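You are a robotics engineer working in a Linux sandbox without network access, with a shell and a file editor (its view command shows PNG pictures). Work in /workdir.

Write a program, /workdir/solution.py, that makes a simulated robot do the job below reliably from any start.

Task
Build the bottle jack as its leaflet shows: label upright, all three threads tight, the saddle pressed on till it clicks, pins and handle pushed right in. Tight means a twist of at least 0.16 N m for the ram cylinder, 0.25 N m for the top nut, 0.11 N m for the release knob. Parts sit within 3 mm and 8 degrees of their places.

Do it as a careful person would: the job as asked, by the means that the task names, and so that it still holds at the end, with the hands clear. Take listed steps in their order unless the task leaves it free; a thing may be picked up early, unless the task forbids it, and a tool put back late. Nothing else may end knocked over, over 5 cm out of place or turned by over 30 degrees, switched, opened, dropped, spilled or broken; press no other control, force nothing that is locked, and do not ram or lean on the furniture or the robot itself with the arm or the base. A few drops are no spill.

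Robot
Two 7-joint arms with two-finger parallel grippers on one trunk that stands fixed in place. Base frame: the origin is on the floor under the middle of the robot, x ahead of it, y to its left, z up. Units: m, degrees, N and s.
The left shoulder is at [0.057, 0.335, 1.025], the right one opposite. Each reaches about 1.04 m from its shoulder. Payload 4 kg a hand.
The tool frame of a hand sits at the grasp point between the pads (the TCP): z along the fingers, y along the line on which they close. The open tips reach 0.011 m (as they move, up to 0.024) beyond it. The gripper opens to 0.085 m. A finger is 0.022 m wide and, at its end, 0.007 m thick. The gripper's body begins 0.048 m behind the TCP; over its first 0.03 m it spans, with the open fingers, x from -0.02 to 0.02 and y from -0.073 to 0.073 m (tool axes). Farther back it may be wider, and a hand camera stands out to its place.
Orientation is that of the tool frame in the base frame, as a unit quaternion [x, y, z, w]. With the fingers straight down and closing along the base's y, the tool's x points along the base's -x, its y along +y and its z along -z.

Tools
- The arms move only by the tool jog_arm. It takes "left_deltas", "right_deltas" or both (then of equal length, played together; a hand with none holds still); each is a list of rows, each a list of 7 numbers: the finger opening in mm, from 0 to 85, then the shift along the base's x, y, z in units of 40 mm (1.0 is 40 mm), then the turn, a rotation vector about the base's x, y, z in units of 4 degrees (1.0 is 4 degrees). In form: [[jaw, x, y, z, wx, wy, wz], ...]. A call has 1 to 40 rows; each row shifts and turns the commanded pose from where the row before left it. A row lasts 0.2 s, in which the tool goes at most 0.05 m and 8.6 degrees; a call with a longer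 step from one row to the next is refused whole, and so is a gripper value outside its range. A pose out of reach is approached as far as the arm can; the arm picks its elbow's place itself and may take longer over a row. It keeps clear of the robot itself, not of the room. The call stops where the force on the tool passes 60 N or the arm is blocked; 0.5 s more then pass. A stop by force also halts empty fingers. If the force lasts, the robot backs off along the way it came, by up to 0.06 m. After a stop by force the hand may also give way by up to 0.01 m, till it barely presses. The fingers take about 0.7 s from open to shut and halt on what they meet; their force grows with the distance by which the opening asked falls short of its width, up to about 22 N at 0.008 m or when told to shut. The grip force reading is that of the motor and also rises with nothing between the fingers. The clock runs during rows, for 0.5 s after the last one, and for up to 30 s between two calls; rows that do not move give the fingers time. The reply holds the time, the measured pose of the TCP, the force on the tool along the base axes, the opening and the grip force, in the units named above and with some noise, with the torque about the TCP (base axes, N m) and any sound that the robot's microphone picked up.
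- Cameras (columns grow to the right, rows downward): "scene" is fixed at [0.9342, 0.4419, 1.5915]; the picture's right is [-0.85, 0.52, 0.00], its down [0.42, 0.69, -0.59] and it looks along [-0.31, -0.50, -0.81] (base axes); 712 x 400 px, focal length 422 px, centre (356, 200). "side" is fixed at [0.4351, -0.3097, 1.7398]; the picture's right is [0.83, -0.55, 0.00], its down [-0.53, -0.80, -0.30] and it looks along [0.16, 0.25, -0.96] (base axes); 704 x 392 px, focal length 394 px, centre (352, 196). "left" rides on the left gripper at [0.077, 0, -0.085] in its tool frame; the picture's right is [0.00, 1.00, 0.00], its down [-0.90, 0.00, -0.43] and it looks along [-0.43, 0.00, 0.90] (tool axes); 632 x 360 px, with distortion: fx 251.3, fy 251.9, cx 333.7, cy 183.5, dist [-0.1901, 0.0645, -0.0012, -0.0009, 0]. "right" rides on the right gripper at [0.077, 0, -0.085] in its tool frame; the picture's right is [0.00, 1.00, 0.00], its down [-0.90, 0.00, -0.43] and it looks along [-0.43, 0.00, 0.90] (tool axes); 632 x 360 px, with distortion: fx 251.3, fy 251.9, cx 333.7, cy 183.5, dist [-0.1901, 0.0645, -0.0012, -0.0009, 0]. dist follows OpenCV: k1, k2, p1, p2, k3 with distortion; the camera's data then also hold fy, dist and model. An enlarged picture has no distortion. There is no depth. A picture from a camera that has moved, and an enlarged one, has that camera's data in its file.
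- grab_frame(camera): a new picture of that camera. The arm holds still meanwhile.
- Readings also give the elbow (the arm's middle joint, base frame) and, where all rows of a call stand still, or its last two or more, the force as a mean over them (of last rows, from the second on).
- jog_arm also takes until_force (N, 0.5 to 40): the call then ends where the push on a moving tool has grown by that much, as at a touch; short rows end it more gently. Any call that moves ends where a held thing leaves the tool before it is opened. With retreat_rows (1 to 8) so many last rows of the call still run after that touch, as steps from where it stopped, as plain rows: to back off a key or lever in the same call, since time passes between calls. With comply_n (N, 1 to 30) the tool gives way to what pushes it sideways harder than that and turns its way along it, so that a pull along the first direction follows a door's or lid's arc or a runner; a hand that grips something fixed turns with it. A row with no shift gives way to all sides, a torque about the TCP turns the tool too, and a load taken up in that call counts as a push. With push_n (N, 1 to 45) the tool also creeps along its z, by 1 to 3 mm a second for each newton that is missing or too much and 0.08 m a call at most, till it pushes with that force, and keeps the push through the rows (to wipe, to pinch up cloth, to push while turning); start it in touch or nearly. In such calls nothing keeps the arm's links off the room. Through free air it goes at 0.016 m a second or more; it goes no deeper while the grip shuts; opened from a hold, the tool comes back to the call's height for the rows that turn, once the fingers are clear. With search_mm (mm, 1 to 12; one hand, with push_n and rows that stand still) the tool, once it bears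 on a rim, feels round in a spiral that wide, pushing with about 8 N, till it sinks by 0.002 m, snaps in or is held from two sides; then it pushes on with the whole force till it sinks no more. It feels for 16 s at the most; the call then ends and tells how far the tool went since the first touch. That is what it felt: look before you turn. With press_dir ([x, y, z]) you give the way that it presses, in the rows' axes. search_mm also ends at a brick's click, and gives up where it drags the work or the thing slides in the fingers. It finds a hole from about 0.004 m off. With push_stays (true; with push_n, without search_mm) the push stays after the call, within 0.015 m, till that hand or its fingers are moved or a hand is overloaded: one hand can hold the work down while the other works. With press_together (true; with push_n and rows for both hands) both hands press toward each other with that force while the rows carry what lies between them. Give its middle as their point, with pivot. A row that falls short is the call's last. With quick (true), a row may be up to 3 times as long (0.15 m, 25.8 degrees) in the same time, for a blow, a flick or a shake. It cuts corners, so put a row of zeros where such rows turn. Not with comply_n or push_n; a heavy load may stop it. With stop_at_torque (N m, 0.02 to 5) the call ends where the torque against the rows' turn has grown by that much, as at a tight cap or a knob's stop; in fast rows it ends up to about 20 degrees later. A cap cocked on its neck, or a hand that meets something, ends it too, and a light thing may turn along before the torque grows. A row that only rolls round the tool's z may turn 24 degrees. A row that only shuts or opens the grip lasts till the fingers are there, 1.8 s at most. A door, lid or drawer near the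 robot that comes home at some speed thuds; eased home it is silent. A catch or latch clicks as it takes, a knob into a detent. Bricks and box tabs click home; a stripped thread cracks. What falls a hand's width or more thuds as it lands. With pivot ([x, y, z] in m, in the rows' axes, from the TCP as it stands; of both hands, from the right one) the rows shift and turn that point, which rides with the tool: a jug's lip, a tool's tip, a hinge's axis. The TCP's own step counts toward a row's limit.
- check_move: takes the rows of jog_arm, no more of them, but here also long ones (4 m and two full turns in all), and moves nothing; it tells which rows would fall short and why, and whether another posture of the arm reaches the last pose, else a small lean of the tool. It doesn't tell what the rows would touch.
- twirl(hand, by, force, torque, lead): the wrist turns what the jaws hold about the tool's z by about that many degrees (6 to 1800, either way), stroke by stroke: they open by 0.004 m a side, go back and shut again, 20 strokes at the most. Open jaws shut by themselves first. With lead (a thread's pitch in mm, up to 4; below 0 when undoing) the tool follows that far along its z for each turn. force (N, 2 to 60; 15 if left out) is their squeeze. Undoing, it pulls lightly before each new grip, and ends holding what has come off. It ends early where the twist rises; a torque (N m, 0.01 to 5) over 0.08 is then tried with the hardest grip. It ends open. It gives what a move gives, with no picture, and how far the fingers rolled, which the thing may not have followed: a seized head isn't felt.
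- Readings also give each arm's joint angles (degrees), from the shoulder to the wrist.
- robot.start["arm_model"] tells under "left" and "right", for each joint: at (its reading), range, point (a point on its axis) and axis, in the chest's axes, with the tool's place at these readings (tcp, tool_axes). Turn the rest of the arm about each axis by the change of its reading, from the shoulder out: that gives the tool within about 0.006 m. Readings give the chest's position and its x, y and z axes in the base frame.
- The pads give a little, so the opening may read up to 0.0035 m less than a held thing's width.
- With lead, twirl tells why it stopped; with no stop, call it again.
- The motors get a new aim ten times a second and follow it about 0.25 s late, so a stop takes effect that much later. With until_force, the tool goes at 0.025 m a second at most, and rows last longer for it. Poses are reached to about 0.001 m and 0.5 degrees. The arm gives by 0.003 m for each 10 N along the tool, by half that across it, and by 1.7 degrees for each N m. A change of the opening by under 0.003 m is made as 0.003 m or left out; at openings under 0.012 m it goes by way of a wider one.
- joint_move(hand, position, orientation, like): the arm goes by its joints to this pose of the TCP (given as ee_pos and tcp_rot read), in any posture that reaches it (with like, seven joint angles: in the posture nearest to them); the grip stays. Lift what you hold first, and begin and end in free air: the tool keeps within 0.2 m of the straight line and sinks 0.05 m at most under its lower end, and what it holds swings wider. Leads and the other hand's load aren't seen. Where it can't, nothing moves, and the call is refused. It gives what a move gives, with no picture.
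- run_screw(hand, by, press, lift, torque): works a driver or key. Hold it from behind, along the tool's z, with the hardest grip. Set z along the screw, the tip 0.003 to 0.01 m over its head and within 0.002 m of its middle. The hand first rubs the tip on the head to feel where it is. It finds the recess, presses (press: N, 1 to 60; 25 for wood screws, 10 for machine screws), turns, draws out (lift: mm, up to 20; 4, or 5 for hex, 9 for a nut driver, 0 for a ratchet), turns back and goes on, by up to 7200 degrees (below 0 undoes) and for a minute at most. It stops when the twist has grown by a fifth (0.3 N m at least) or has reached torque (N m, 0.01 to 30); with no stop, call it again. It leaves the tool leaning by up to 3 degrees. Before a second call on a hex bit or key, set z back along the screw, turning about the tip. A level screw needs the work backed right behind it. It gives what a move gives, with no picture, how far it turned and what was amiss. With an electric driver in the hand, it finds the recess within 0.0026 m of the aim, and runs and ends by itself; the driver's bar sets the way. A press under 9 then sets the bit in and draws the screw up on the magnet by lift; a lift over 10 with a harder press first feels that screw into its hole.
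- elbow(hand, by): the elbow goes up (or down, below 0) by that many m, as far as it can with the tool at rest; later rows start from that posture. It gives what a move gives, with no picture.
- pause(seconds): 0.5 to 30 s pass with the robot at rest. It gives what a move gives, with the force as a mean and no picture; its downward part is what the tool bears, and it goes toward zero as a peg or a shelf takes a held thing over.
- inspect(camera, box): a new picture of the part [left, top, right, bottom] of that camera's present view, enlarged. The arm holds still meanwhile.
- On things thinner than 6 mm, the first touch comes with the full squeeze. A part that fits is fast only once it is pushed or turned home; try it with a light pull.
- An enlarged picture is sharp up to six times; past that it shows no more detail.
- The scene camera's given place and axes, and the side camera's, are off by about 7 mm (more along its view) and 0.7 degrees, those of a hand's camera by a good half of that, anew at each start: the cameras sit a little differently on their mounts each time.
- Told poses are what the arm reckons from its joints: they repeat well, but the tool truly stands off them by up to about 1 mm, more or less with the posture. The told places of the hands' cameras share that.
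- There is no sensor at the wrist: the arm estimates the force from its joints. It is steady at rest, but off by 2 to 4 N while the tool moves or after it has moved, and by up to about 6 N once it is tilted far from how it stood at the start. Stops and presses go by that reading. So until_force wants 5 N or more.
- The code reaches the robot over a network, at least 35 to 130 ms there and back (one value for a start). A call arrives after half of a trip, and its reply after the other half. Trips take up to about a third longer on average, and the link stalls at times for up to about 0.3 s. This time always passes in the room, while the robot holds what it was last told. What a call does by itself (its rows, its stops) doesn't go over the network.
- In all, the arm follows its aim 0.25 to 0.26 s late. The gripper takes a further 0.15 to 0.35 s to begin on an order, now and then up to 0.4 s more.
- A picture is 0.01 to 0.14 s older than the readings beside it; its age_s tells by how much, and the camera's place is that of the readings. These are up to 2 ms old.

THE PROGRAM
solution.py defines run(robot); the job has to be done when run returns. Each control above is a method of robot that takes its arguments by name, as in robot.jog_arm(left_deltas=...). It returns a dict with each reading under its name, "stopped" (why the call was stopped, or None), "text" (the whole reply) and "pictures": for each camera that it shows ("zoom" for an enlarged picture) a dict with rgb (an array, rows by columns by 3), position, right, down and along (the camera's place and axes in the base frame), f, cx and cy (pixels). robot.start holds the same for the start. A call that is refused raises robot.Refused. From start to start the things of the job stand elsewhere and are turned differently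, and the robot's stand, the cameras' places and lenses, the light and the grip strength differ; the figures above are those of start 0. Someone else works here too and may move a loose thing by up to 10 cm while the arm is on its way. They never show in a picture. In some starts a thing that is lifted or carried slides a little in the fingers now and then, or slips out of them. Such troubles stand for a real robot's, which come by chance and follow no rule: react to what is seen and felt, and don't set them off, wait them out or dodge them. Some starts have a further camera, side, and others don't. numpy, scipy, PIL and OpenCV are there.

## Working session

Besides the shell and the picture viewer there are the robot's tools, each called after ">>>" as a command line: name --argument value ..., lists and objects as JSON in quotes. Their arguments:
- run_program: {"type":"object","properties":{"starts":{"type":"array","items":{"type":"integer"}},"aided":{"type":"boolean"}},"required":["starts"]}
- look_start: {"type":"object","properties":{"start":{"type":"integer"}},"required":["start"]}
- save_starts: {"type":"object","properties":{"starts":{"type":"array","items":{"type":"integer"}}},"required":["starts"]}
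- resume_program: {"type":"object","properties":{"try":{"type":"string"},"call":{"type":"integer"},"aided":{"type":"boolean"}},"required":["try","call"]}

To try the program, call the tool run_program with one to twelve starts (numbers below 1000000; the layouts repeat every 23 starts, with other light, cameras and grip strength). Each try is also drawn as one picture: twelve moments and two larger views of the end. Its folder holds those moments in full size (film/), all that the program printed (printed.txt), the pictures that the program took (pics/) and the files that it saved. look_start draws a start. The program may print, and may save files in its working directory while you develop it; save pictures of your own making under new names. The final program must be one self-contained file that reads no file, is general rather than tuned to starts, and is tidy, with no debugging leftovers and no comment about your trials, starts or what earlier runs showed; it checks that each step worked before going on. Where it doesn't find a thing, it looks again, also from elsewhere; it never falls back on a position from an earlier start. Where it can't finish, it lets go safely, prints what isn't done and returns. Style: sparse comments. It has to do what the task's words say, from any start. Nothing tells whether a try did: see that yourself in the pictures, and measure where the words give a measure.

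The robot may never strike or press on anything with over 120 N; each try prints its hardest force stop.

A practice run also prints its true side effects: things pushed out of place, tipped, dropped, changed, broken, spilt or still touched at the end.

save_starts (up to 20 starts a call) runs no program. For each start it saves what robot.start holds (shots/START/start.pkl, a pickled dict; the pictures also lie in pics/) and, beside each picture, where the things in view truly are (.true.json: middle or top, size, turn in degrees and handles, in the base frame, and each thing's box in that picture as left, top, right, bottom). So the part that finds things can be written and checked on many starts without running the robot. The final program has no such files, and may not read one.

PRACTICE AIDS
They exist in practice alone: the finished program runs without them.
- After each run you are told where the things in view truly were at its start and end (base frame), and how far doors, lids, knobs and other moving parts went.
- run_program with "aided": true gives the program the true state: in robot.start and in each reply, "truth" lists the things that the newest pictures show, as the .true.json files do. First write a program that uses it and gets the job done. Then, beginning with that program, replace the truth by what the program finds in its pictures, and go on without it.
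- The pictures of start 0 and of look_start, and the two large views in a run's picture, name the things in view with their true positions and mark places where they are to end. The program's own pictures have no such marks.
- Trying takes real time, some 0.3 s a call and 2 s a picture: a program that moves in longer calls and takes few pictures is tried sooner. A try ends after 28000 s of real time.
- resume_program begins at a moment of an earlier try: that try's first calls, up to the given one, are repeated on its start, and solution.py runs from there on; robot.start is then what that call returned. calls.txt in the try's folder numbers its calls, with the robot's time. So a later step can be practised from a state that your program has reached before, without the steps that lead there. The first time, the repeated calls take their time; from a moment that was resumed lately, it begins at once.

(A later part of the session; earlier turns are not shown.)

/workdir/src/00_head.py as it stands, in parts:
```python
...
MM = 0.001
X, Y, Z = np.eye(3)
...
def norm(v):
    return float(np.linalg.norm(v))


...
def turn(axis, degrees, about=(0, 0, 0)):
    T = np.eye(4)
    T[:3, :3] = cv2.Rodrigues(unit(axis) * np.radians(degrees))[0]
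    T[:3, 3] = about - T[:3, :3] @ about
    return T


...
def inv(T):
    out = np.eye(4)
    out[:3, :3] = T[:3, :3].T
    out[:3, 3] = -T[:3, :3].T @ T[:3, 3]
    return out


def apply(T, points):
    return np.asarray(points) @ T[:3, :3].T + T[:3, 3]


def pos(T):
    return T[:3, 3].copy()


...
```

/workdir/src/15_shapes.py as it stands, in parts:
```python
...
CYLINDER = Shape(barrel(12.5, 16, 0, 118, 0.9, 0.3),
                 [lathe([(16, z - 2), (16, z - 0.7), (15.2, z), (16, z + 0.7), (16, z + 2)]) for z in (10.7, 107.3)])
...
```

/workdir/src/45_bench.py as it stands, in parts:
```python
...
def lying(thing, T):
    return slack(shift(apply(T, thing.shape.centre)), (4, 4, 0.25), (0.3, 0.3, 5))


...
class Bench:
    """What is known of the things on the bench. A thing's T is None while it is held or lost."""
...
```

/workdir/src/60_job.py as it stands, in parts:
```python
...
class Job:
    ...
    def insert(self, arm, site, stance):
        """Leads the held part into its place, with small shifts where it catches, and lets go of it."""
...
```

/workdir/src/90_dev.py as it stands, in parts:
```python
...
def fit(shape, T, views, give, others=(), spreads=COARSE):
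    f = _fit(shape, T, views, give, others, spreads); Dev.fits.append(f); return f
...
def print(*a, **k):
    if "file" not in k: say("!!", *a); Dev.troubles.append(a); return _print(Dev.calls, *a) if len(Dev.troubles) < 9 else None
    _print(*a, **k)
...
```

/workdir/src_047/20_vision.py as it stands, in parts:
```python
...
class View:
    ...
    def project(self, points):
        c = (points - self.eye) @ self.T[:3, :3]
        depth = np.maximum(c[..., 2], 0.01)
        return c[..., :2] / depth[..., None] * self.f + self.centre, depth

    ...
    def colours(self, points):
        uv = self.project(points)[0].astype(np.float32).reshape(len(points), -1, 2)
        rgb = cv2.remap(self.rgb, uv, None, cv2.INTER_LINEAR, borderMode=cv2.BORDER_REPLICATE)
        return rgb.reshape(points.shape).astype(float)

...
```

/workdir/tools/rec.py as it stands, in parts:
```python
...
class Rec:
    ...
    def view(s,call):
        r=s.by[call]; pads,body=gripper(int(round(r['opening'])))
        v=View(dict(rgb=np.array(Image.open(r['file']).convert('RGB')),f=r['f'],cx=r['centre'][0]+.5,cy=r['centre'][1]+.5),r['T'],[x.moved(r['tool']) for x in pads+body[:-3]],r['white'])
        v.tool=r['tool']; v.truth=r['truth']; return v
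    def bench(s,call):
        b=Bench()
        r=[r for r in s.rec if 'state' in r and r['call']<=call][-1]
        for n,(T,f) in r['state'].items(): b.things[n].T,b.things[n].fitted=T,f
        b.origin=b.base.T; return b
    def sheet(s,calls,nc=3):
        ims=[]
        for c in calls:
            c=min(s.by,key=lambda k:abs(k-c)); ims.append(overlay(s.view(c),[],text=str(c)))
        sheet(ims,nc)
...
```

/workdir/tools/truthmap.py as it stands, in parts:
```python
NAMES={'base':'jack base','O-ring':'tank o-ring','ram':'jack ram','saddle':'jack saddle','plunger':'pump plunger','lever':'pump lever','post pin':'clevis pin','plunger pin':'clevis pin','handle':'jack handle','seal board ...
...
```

View /tmp/m.png

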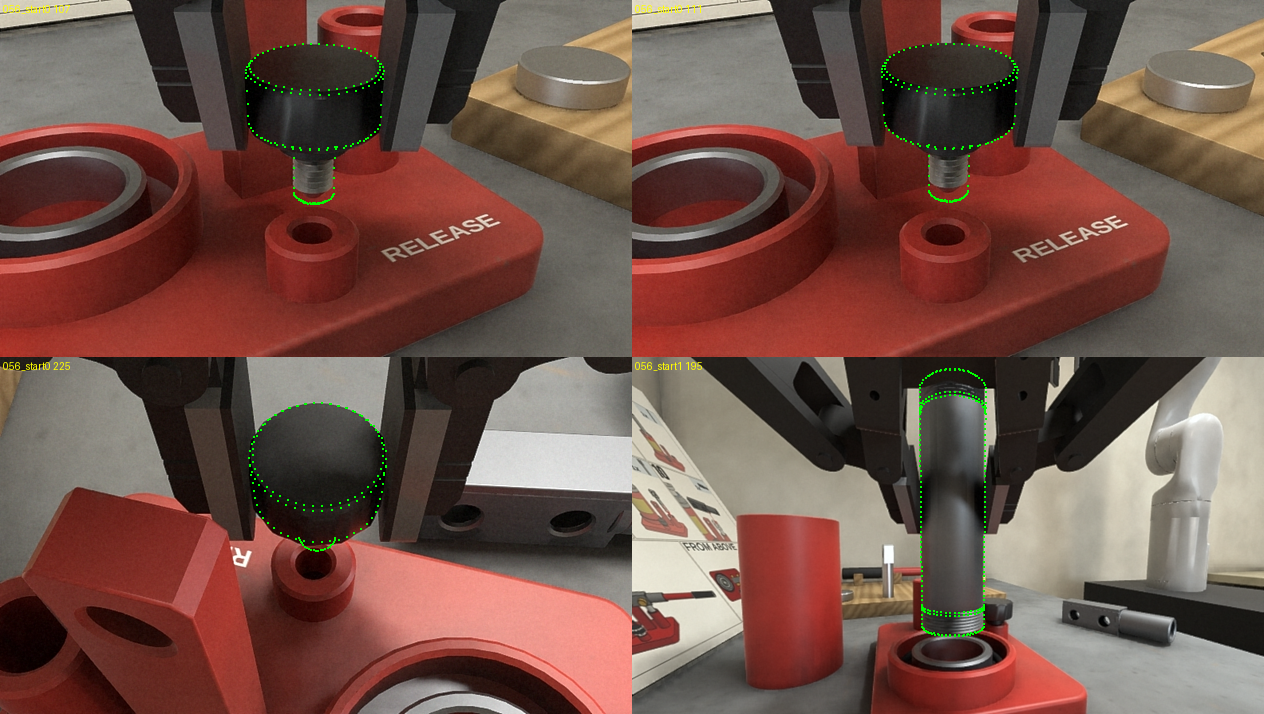

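```bash
cd /workdir; export OMP_NUM_THREADS=1 OPENBLAS_NUM_THREADS=1; head -c 600 tools/truthmap.py; cat > /tmp/a.py <<'E'
import sys; sys.path.insert(0,'/workdir/tools')
from rec import *
exec(open('/workdir/tools/truthmap.py').readline())
B=Bench()
for f in sorted(glob.glob('/workdir/runs/*/rec.pkl')):
    rec=pickle.load(open(f,'rb')); by={r['call']:r for r in rec if r['kind']=='shot'}; last=None; first=False
    for r in rec:
        if r['kind']=='spot': first=True
        if r['kind']=='load' and r['truth'] and first:
            first=False
            p=B.things[r['name']]; s=by[r['call']]; T=s['tool']@r['held']; c=apply(T,p.shape.centre)
            ts=[t for t in r['truth'] if t['name']==NAMES.get(p.name,p.name)]
            if not ts: continue
            t=min(ts,key=lambda t:norm(c-t['centre'])); d=(np.array(t['centre'])-c)*1000
            print(f.split('/')[-2],r['call'],p.name[:12].ljust(12),'true-prior world',d.round(1),'tool',(d@s['tool'][:3,:3]).round(1),'g',(-Z@s['tool'][:3,:3]).round(1),'tilt',t['tilt'])
E
python3 /tmp/a.py
```

```text
NAMES={'base':'jack base','O-ring':'tank o-ring','ram':'jack ram','saddle':'jack saddle','plunger':'pump plunger','lever':'pump lever','post pin':'clevis pin','plunger pin':'clevis pin','handle':'jack handle','seal board':'jack parts board','pump board':'jack parts board'}
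def true_poses(tr,things):
    """start poses from truth lists"""
    out={}
    by=lambda n:[t for t in tr if t['name']==NAMES.get(n,n)]
    P=lambda t,z,yaw=90:shift(*t['centre'][:2],z)@turn(Z,t['yaw']+yaw)
    for t in by('seal board'): out['pump board' if t['size'][2]>0.035 else 'seal board']=P(t,0.74)
    if 'pump board047_start4 89 release knob true-prior world [-0.3  0.2  0.1] tool [-0.2 -0.3 -0.1] g [ 0. -0.  1.] tilt 0
047_start4 169 O-ring       true-prior world [-147.6  143.4  -24.3] tool [  5.4 205.7  24.2] g [0. 0. 1.] tilt 0
047_start4 268 O-ring       true-prior world [0.3 0.3 0.3] tool [-0.4  0.1 -0.3] g [-0. -0.  1.] tilt 1
047_start4 290 ram cylinder true-prior world [ 1.3 -0.2  1.2] tool [-1.8  0.2  0. ] g [ 0.7 -0.   0.7] tilt 0
047_start4 334 oil tank     true-prior world [-0.4  0.6  0.8] tool [-0.1  0.7 -0.8] g [ 0.3 -0.   1. ] tilt 0
047_start4 365 ram          true-prior world [1.  0.8 0.3] tool [-1.2  0.5 -0. ] g [ 0.3 -0.   1. ] tilt 0
047_start4 387 top nut      true-prior world [-0.2  0.8  0.3] tool [-0.6  0.6 -0.3] g [-0. -0.  1.] tilt 0
047_start4 425 wiper ring   true-prior world [-0.8  1.1 -2. ] tool [-1.3  0.1  2. ] g [-0.  0.  1.] tilt 6
047_start4 446 saddle       true-prior world [-0.3  0.7 -0.5] tool [-0.7  0.3  0.5] g [-0.  0.  1.] tilt 0
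047_start4 651 plunger      true-prior world [ 0.4  0.2 -0.2] tool [-0.2 -0.4  0.2] g [-0. -0.  1.] tilt 0
047_start4 698 lever        true-prior world [-0.   1.2 -0.3] tool [-1.2  0.   0.3] g [-0. -0.  1.] tilt 0
047_start4 728 post pin     true-prior world [-0.6 -0.5  0.7] tool [-0.3  0.1 -1. ] g [-0.2  0.5  0.8] tilt 29
048_start11 88 O-ring       true-prior world [  0.8  -0.3 -19.4] tool [-0.8 -0.5 19.4] g [-0. -0.  1.] tilt 0
048_start11 110 O-ring       true-prior world [ 0.1 -0.7 -4.3] tool [ 0.  -0.7  4.3] g [-0. -0.  1.] tilt 0
048_start11 132 wiper ring   true-prior world [-1.  -1.4 -4.1] tool [-1.7  0.4  4.1] g [0. 0. 1.] tilt 0
048_start11 154 wiper ring   true-prior world [ -0.2  -0.9 -28.7] tool [-0.7  0.5 28.7] g [-0.  0.  1.] tilt 2
048_start11 171 wiper ring   true-prior world [  0.1   0.7 -29.3] tool [ 4.6  0.3 29. ] g [ 0.2 -0.   1. ] tilt 3
048_start11 187 wiper ring   true-prior world [ -0.2  -0.  -29.2] tool [ 0.3  0.1 29.2] g [ 0. -0.  1.] tilt 3
048_start11 194 wiper ring   true-prior world [ 0.   0.6 -2.3] tool [-0.6  0.1  2.3] g [ 0. -0.  1.] tilt 4
048_start11 223 wiper ring   true-prior world [ 0.4 -0.  -2.5] tool [-0.1 -0.4  2.5] g [0. 0. 1.] tilt 6
048_start11 253 wiper ring   true-prior world [ 0.   0.7 -2.6] tool [-0.7  0.2  2.6] g [0. 0. 1.] tilt 6
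048_start4 77 O-ring       true-prior world [ -0.1   0.6 -28.7] tool [-0.5  0.5 28.7] g [-0. -0.  1.] tilt 0
048_start4 84 O-ring       true-prior world [ 0.3 -0.1 -1.6] tool [-0.2 -0.3  1.6] g [-0. -0.  1.] tilt 0
048_start4 103 wiper ring   true-prior world [  0.5  -0.8 -29.2] tool [-0.5  1.  29.2] g [-0.  0.  1.] tilt 0
048_start4 113 wiper ring   true-prior world [ -0.2   0.5 -29.3] tool [-0.5 -0.2 29.3] g [0. 0. 1.] tilt 0
048_start4 120 wiper ring   true-prior world [ -1.2   0.3 -29.2] tool [-1.   0.6 29.2] g [-0. -0.  1.] tilt 0
048_start4 132 wiper ring   true-prior world [-0.2  0.3 -5.3] tool [0.3 0.  5.3] g [-0.  0.  1.] tilt 0
048_start4 161 wiper ring   true-prior world [ -0.3  -1.2 -28.4] tool [-0.6 -1.  28.4] g [0. 0. 1.] tilt 0
048_start4 174 wiper ring   true-prior world [ -0.5  -0.8 -29. ] tool [ 0.5  0.7 29. ] g [-0.  0.  1.] tilt 0
048_start4 181 wiper ring   true-prior world [  0.2   3.  -28.8] tool [-3.1  0.7 28.8] g [-0.  0.  1.] tilt 0
048_start4 188 wiper ring   true-prior world [ 0.5  0.6 -2.6] tool [-0.7 -0.3  2.6] g [-0.  0.  1.] tilt 1
048_start4 204 wiper ring   true-prior world [ 0.9  1.1 -4.4] tool [-1.3 -0.5  4.4] g [-0.  0.  1.] tilt 0
048_start4 221 wiper ring   true-prior world [ -0.9   1.6 -28. ] tool [-1.3  1.3 28. ] g [-0. -0.  1.] tilt 6
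048_start4 228 wiper ring   true-prior world [-1.1 -2.6 -5.6] tool [ 2.8 -0.4  5.6] g [-0.  0.  1.] tilt 11
048_start8 85 O-ring       true-prior world [ -0.7   0.2 -17.6] tool [-0.7 -0.  17.6] g [ 0. -0.  1.] tilt 0
048_start8 101 O-ring       true-prior world [  0.7   0.4 -28.2] tool [ 0.5 -0.8 28.2] g [-0. -0.  1.] tilt 0
048_start8 108 O-ring       true-prior world [ -0.   -0.5 -29. ] tool [ 0.1  0.4 29. ] g [-0. -0.  1.] tilt 0
048_start8 120 O-ring       true-prior world [ 0.3 -0.9 -3.9] tool [-0.9  0.4  3.9] g [-0.  0.  1.] tilt 0
048_start8 135 wiper ring   true-prior world [  1.3   1.3 -29.4] tool [-1.9  0.2 29.4] g [-0. -0.  1.] tilt 0
048_start8 142 wiper ring   true-prior world [ 1.1  1.2 -4.6] tool [-1.3 -1.   4.6] g [-0. -0.  1.] tilt 1
048_start8 160 wiper ring   true-prior world [ 1.   0.  -0.6] tool [-0.1 -1.   0.6] g [-0. -0.  1.] tilt 0
048_start8 178 wiper ring   true-prior world [ 0.9 -0.  -2.7] tool [-0.1 -0.9  2.7] g [ 0. -0.  1.] tilt 1
056_start0 107 release knob true-prior world [ 1.1 -1.2 -0.6] tool [-1.  -0.7  1.2] g [ 0.5 -0.   0.9] tilt 1
056_start0 225 release knob true-prior world [ 0.4 -0.5  0. ] tool [ 0.2  0.7 -0. ] g [-0.  0.  1.] tilt 0
056_start1 94 release knob true-prior world [-0.9 -0.2  0.2] tool [-0.9 -0.  -0.2] g [0. 0. 1.] tilt 0
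056_start1 174 O-ring       true-prior world [ 0.2  0.3 -0.4] tool [-0.4  0.3  0.1] g [-0.3  0.6  0.7] tilt 1
056_start1 195 ram cylinder true-prior world [-0.5  0.4  0.5] tool [-0.3 -0.6 -0.5] g [0.9 0.  0.5] tilt 179
056_start11 96 release knob true-prior world [-0.7 -0.3  0. ] tool [-0.7  0.1 -0. ] g [0. 0. 1.] tilt 0
056_start11 176 O-ring       true-prior world [-2.1 -0.1 -0.5] tool [-1.8  1.   0.6] g [-0.3 -0.6  0.7] tilt 0
056_start14 86 release knob true-prior world [-0.1 -0.3 -0.2] tool [-0.2  0.3  0.2] g [-0. -0.  1.] tilt 0
056_start14 170 O-ring       true-prior world [-0.4 -0.   1.7] tool [ 0.9 -0.7 -1.3] g [-0.3  0.6  0.7] tilt 3
056_start8 99 release knob true-prior world [ 0.8 -0.7  0.4] tool [-0.6 -0.9 -0.4] g [-0. -0.  1.] tilt 0
056_start8 186 O-ring       true-prior world [0.8 0.  0.1] tool [-0.6 -0.6  0.1] g [-0.3  0.6  0.7] tilt 1
056_start8 222 ram cylinder true-prior world [-0.7  0.6  1.1] tool [-0.7 -0.8 -0.9] g [0.9 0.  0.5] tilt 180
```

```bash
cd /workdir; ls runs/056_start14; grep -il "slip\|slid" runs/*/calls.txt runs/*/*.json runs/*/printed.txt 2>/dev/null | head; lg(){ awk -v a=$2 -v b=$3 '$1>=a && $1<=b' runs/$1/log.txt | grep -v "identify\|twirl" | cut -c1-${4:-170}; }; lg 056_start14 60 260
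```

```text
calls.txt
film
film.png
log.txt
pics
printed.txt
rec.pkl
solution.py
state_14.pkl
state_150.pkl
state_173.pkl
state_204.pkl
state_233.pkl
state_268.pkl
state_297.pkl
state_332.pkl
state_361.pkl
state_398.pkl
state_429.pkl
state_464.pkl
state_493.pkl
state_528.pkl
state_557.pkl
state_594.pkl
state_62.pkl
state_623.pkl
state_93.pkl
  62    19 survey 96s missing []
  62    19 PLAN release knob to goal right tilt 0/0 w25 cost 1.0 0s
  76    96  spot release knob s0.54/0.54x10 moved [-0.3 -0.8  0. ] e[ 0.2 -0.8  0.6] y12 t0
  78   100   squeeze [(0.0, 24.1, 35.1)] F [0.5 1.  0. ] off [-0.  -0.2  0.4]
  85   110   base s0.7/0.7x1 moved [ 0.6 -0.3 -0.4] yaw 0.0 e[ 0.1 -0.3 -0.7] y-90 t0
  86   110   load release knob True s0.58/0.61x14 slid [ 0.2 -0.  -0.1] [-0.  -0.4 -0. ] e[0.3 0.4 0.3] y81 t0
  86   110   place s0.66/0.66x1 [-0.1  0.1 -0.3] [0. 0. 0.]
  87   115    jog_arm stopped in row 15 (right hand): touch; the commanded pose now lies on the row's line, as f [] [[0.4, 0.4, -0.8]]
  89   116   base s0.7/0.7x1 moved [-0.1 -0.1  0. ] yaw -0.0 e[-0.  -0.4 -0.7] y-90 t0
  90   116   load release knob True s0.61/0.63x14 slid [ 0.1 -0.  -0.1] [-0.  -0.3 -0. ] e[0.6 0.2 0.3] y82 t0
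  90   116   place s0.67/0.67x1 [-0.1  0.  -0.3] [0. 0. 0.]
  91   121   let go at [-0.6 -0.1  4.5] F [-0.9  0.4  2.2]
  93   124  finish
  96   127   base s0.71/0.71x1 moved [-0.6 -0.2 -0.2] yaw 0.0 e[ 0.4 -0.8 -0.9] y-90 t0
  97   127   base s0.7/0.7x1 moved [0.  0.1 0.1] yaw 0.0 e[ 0.5 -0.7 -0.9] y-90 t0
  98   127  height release knob 5.7 s0.56/0.59x3 e[ 1.2 -0.2  1.6] y82 t0
 149   335   base s0.7/0.7x1 moved [ 0.1 -0.2 -0.1] yaw -0.2 e[ 0.5 -0.8 -0.9] y-90 t0
 150   335  height release knob 1.8 s0.58/0.59x2 e[ 1.  -0.3  0.7] y83 t0
 150   335 INSTALL O-ring
 150   335 PLAN O-ring to goal left tilt 42/42 w4 cost 3.3 1s
 160   356  spot O-ring s0.75/0.75x1 moved [-0.2  0.  -0.2] e[ 0.2 -0.5 -0.1] y-90 t0
 162   360   squeeze [(0.0, 3.9, 30.6)] F [1.1 1.3 3.4] off [-1.   0.9  1.3]
 169   374   base s0.65/0.65x6 moved [0.1 0.  0.3] yaw -0.0 e[ 1.  -1.  -0.7] y-90 t0
 170   374   load O-ring True s0.73/0.73x1 slid [ 1.  -0.7 -0.3] [ 1.  -1.4  3. ] e[ 0.2 -0.7 -0.7] y163 t3
 170   374   place s0.65/0.65x1 [-0.   0.  -0.4] [0. 0. 0.]
 171   379   let go at [-0.1 -0.  16. ] F [1.  0.7 1.1]
 173   382  finish
 174   382   base s0.67/0.67x1 moved [ 0.   0.2 -0.1] yaw -0.1 e[ 1.   0.3 -0.7] y-90 t0
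 175   382  height O-ring 8.9 s0.41/0.65x3 e[-0.7  0.7  5.1] y163 t8
 182   394   base s0.66/0.66x1 moved [-0.5  0.6 -0. ] yaw -0.1 e[ 0.5  1.1 -0.6] y-90 t0
 184   402    jog_arm stopped in row 21 (left hand): touch; the commanded pose now lies on the row's line, as fa [] [[-0.4, 2.0, 2.6]]
 186   406  press O-ring (6, 2.5) 7.3
 187   406   base s0.67/0.67x1 moved [ 0.1 -0.   0.1] yaw -0.1 e[ 0.5  1.  -0.5] y-90 t0
 188   406  height O-ring 9.8 s0.47/0.7x3 e[-0.9  0.1  6.1] y163 t8
 190   407   base s0.67/0.67x1 moved [-0.   0.  -0.2] yaw -0.1 e[ 0.4  1.1 -0.7] y-90 t0
 192   415    jog_arm stopped in row 21 (left hand): touch; the commanded pose now lies on the row's line, as fa [] [[-0.4, 1.3, 0.5]]
 194   418  press O-ring (6, 2.5) 7.3
 195   418   base s0.67/0.67x1 moved [ 0.1 -0.1  0.2] yaw -0.1 e[ 0.5  0.9 -0.6] y-90 t0
 196   418  height O-ring 10.0 s0.5/0.68x3 e[-0.8  0.   6.3] y163 t8
 198   420   base s0.68/0.68x1 moved [ 0.1 -0.1  0. ] yaw -0.1 e[ 0.7  0.9 -0.5] y-90 t0
 200   428    jog_arm stopped in row 21 (left hand): touch; the commanded pose now lies on the row's line, as fa [] [[0.0, 2.3, 2.2]]
 202   431  press O-ring (6, 2.5) 7.1
 203   431   base s0.66/0.66x1 moved [-0.1  0.2  0. ] yaw -0.1 e[ 0.5  1.1 -0.5] y-90 t0
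 204   431  height O-ring 9.8 s0.5/0.7x3 e[-0.7  0.3  6.2] y163 t8
 204   431 !! O-ring: the O-ring does not go right in
 233   460 survey 12s missing []
 233   460  finish
 234   460   base s0.68/0.68x1 moved [-0.8 -0.6 -0.3] yaw -0.2 e[-0.2  0.6 -0.7] y-90 t0
 235   460  height O-ring 10.8 s0.5/0.58x3 e[-1.7 -0.7  6.9] y163 t8
 246   493   base s0.67/0.67x1 moved [0.7 0.4 0.2] yaw -0.1 e[ 0.5  0.9 -0.6] y-90 t0
 248   501    jog_arm stopped in row 22 (left hand): touch; the commanded pose now lies on the row's line, as fa [] [[0.0, 0.8, 1.6]]
 250   504  press O-ring (6, 2.5) 7.4
 251   504   base s0.67/0.67x1 moved [ 0.2  0.2 -0. ] yaw -0.1 e[ 0.7  1.1 -0.6] y-90 t0
 252   504  height O-ring 9.5 s0.48/0.7x3 e[-0.7  0.3  5.8] y163 t8
 254   506   base s0.67/0.67x1 moved [ 0.  -0.2 -0.1] yaw -0.1 e[ 0.7  1.  -0.7] y-90 t0
 256   514    jog_arm stopped in row 22 (left hand): touch; the commanded pose now lies on the row's line, as fa [] [[-1.7, 0.8, 2.4]]
 258   517  press O-ring (6, 2.5) 7.7
 259   517   base s0.67/0.67x1 moved [-0.1 -0.   0.4] yaw -0.1 e[ 0.6  1.  -0.3] y-90 t0
 260   517  height O-ring 10.1 s0.42/0.72x3 e[-0.6  0.1  6.6] y163 t8
```

```bash
cd /workdir; export OMP_NUM_THREADS=1 OPENBLAS_NUM_THREADS=1; cat > /tmp/a.py <<'E'
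import sys; sys.path.insert(0,'/workdir/tools')
from rec import *
ims=[]
for run,call in (('056_start0',107),('056_start0',93),('056_start14',86),('056_start1',195),('056_start14',76),('056_start14',150)):
    R=Rec(run); v=R.view(call); t=[t for t in v.truth if t['name']=='release knob'][0]; print(t)
    uv,d=v.project(np.array(t['centre'])); h=v.f*0.022/d
    im=Image.fromarray(np.clip(255*(v.rgb/255.)**0.55,0,255).astype(np.uint8)).crop([int(x) for x in (*(uv-h),*(uv+h))]).resize((420,420),Image.BICUBIC).rotate(180); ims.append(im)
sheet(ims,3)
E
python3 /tmp/a.py; sed -n 224,232p runs/056_start0/calls.txt | cut -c1-250
```

```text
{'name': 'release knob', 'centre': [0.638, -0.075, 0.79], 'size': [0.026, 0.026, 0.027], 'yaw': -78.0, 'tilt': 1, 'foot_top_z': [0.777, 0.804]}
{'name': 'release knob', 'centre': [0.859, -0.004, 0.753], 'size': [0.026, 0.026, 0.027], 'yaw': -24.0, 'tilt': 0, 'foot_top_z': [0.74, 0.767]}
{'name': 'release knob', 'centre': [0.556, -0.05, 0.792], 'size': [0.026, 0.026, 0.027], 'yaw': 81.0, 'tilt': 0, 'foot_top_z': [0.779, 0.806]}
{'name': 'release knob', 'centre': [0.556, -0.1, 0.771], 'size': [0.026, 0.026, 0.027], 'yaw': 42.0, 'tilt': 0, 'foot_top_z': [0.757, 0.784]}
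{'name': 'release knob', 'centre': [0.62, -0.142, 0.753], 'size': [0.026, 0.026, 0.027], 'yaw': 12.0, 'tilt': 0, 'foot_top_z': [0.74, 0.767]}
{'name': 'release knob', 'centre': [0.555, -0.05, 0.771], 'size': [0.026, 0.026, 0.027], 'yaw': 83.0, 'tilt': 0, 'foot_top_z': [0.757, 0.784]}
224 325.8 s inspect
225 326.0 s inspect
226 329.9 s jog_arm
227 332.1 s jog_arm
228 332.1 s inspect
229 333.6 s joint_move
230 334.9 s joint_move
231 336.5 s pause
232 339.2 s joint_move
```

View /tmp/m.png

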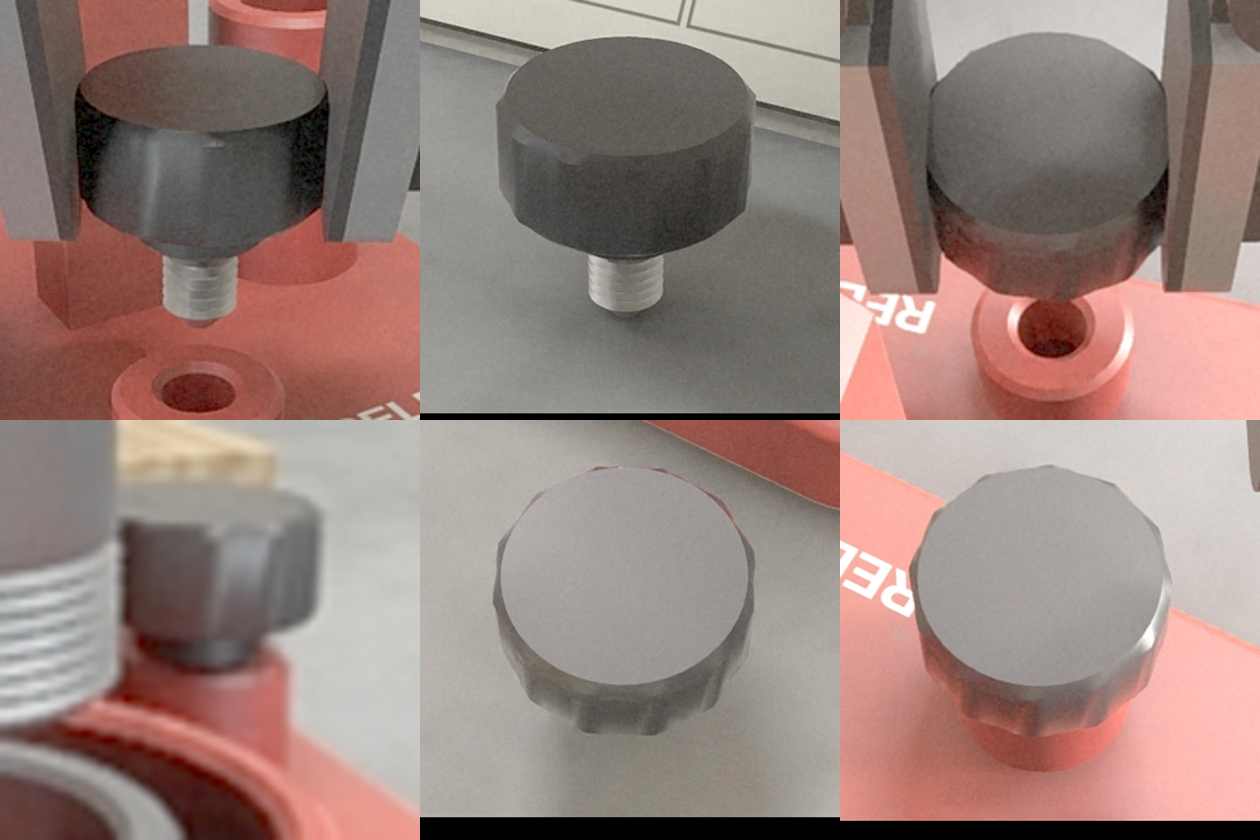

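```bash
cd /workdir; export OMP_NUM_THREADS=1 OPENBLAS_NUM_THREADS=1; grep -h "spot ram cylinder" runs/047_start4/log.txt runs/056_start*/log.txt | cut -c1-150; cat > /tmp/a.py <<'E'
import sys; sys.path.insert(0,'/workdir/tools')
from rec import *
ims=[]
for run in ('056_start1','056_start8','047_start4'):
    R=Rec(run)
    for r in R.rec:
        if r['kind'] in('spot','load') and r['name']=='ram cylinder':
            c=r['call']+(r['kind']=='spot'); v=R.view(c); t=[t for t in v.truth if t['name']=='ram cylinder'][0]; print(run,c,t)
            ims.append(Image.fromarray(np.clip(255*(v.rgb/255.)**0.7,0,255).astype(np.uint8)).rotate(180))
sheet(ims[:6],2)
E
python3 /tmp/a.py
```

```text
 280   491  spot ram cylinder s0.68/0.68x10 moved [ 1.4 -0.  -0.3] e[ 0.2  0.2 -0.3] y-177 t90
 185   398  spot ram cylinder s0.6/0.6x10 moved [-0.1 -0.3 -0.7] e[ 0.3 -0.4 -0.8] y-56 t90
 210   448  spot ram cylinder s0.53/0.53x10 moved [ 1.6  0.7 -0.7] e[-0.2 -0.6 -0.9] y-12 t90
056_start1 185 {'name': 'ram cylinder', 'centre': [0.672, -0.017, 0.756], 'size': [0.032, 0.032, 0.118], 'yaw': -56.0, 'tilt': 90, 'foot_top_z': [0.74, 0.772]}
056_start1 195 {'name': 'ram cylinder', 'centre': [0.599, -0.057, 0.84], 'size': [0.032, 0.032, 0.118], 'yaw': 75.0, 'tilt': 179, 'foot_top_z': [0.781, 0.899]}
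056_start8 210 {'name': 'ram cylinder', 'centre': [0.647, 0.382, 0.756], 'size': [0.032, 0.032, 0.118], 'yaw': -12.0, 'tilt': 90, 'foot_top_z': [0.74, 0.772]}
056_start8 222 {'name': 'ram cylinder', 'centre': [0.6, 0.045, 0.84], 'size': [0.032, 0.032, 0.118], 'yaw': 75.0, 'tilt': 180, 'foot_top_z': [0.781, 0.899]}
047_start4 280 {'name': 'ram cylinder', 'centre': [0.404, -0.051, 0.756], 'size': [0.032, 0.032, 0.118], 'yaw': -177.0, 'tilt': 90, 'foot_top_z': [0.739, 0.773]}
047_start4 290 {'name': 'ram cylinder', 'centre': [0.6, -0.006, 0.84], 'size': [0.032, 0.032, 0.118], 'yaw': 160.0, 'tilt': 0, 'foot_top_z': [0.78, 0.899]}
```

View /tmp/m.png

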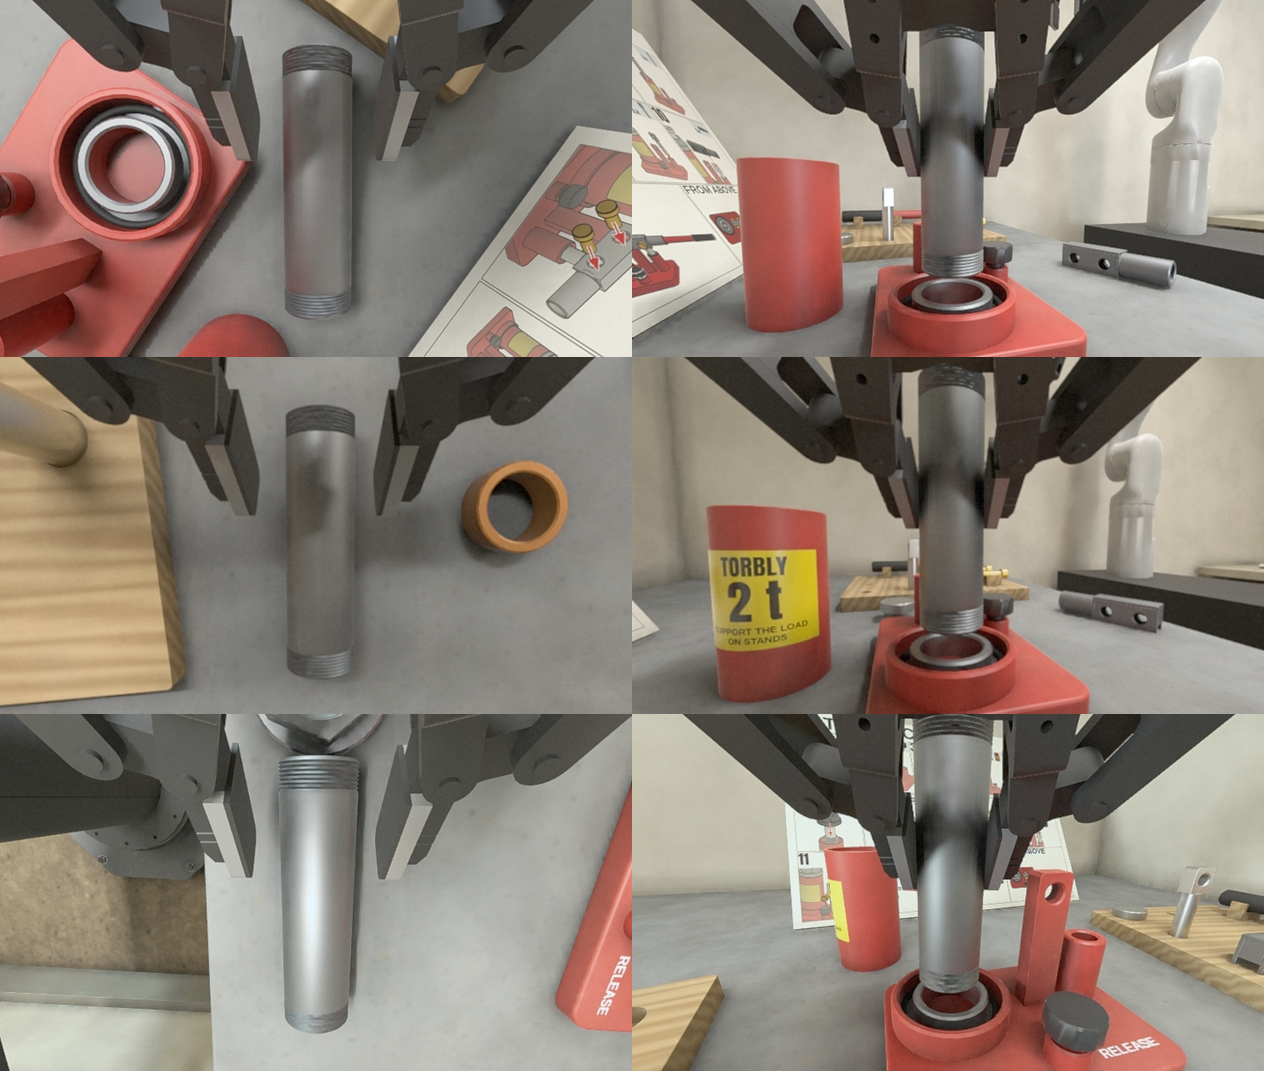

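```bash
cd /workdir; export OMP_NUM_THREADS=1 OPENBLAS_NUM_THREADS=1; cat > /tmp/a.py <<'E'
import sys; sys.path.insert(0,'/workdir/tools')
from rec import *
ims=[]
for run in ('056_start1','056_start8','047_start4'):
    R=Rec(run)
    r=[r for r in R.rec if r['kind']=='spot' and r['name']=='ram cylinder'][0]
    v=R.view(r['call']+1); b=R.bench(r['call']); p=b.things['ram cylinder']
    f=fit(CYLINDER,p.T,[v],lying(p,p.T)); T=f.T
    if (apply(T,Z*0.118)-v.eye)@v.T[:3,1]<(pos(T)-v.eye)@v.T[:3,1]: T=T@turn(Y,180,CYLINDER.centre)
    e=apply(inv(T),v.eye); a0=np.arctan2(e[1],e[0])
    zs=np.r_[np.arange(-3,18,.04),np.arange(100,121,.04)]; a=a0+np.linspace(-.7,.7,200)
    P=np.stack(np.broadcast_arrays(16*np.cos(a)[:,None],16*np.sin(a)[:,None],zs[None]),-1)*MM
    im=v.colours(apply(T,P)); im=np.clip((im-im.min())/(np.percentile(im,99)-im.min()),0,1)*255
    I=Image.fromarray(im.astype(np.uint8)); d=ImageDraw.Draw(I)
    for z in list(range(0,18,2))+list(range(102,120,2)):
        x=np.abs(zs-z).argmin(); d.line([x,0,x,12],fill=(0,255,0)); d.text((x+2,0),str(z if z<50 else 118-z),fill=(0,255,0))
    ims.append(I)
sheet(ims,1)
E
python3 /tmp/a.py
```

```text
(no output)
```

View /tmp/m.png

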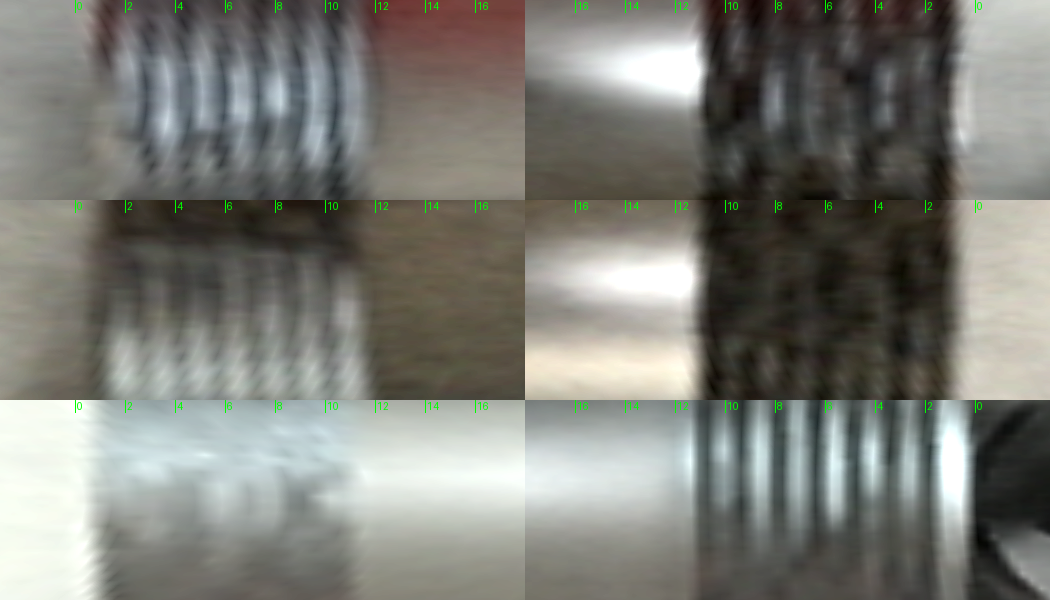

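```bash
cd /workdir; ls exp; ls runs | tr '\n' ' '; grep -il "cylinder" runs/*/printed.txt | tr '\n' ' '; grep -i -h "upside\|flip" exp/*.py | head
```

```text
r2.py
r3.py
r4.py
r5.py
r6.py
r7.py
r8.py
rings.py
002_start0 003_start0 004_start0 005_start0 006_start15 007_start14 008_start14 009_start14 010_start14 011_start14 012_start14 013_start14 014_start14 015_start14 016_start0 017_start0 018_start0 019_start14 020_start14 021_start14 022_start14 023_start14 024_start14 025_start14 026_start14 027_start14 028_start14 029_start14 030_start14 031_start14 032_start14 033_start14 034_start14 035_start14 036_start14 037_start14 038_start14 039_start14 040_start14 041_start14 042_start14 043_start14 044_start14 045_start0 045_start14 046_start0 047_start4 048_start11 048_start4 048_start8 049_start8 050_start11 050_start4 050_start8 051_start8 052_start8 053_start8 054_start8 055_start8 056_start0 056_start1 056_start11 056_start14 056_start8 runs/005_start0/printed.txt runs/013_start14/printed.txt runs/015_start14/printed.txt runs/019_start14/printed.txt runs/020_start14/printed.txt runs/022_start14/printed.txt runs/023_start14/printed.txt runs/024_start14/printed.txt runs/025_start14/printed.txt runs/026_start14/printed.txt runs/027_start14/printed.txt runs/056_start0/printed.txt runs/056_start1/printed.txt runs/056_start8/printed.txt 
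```

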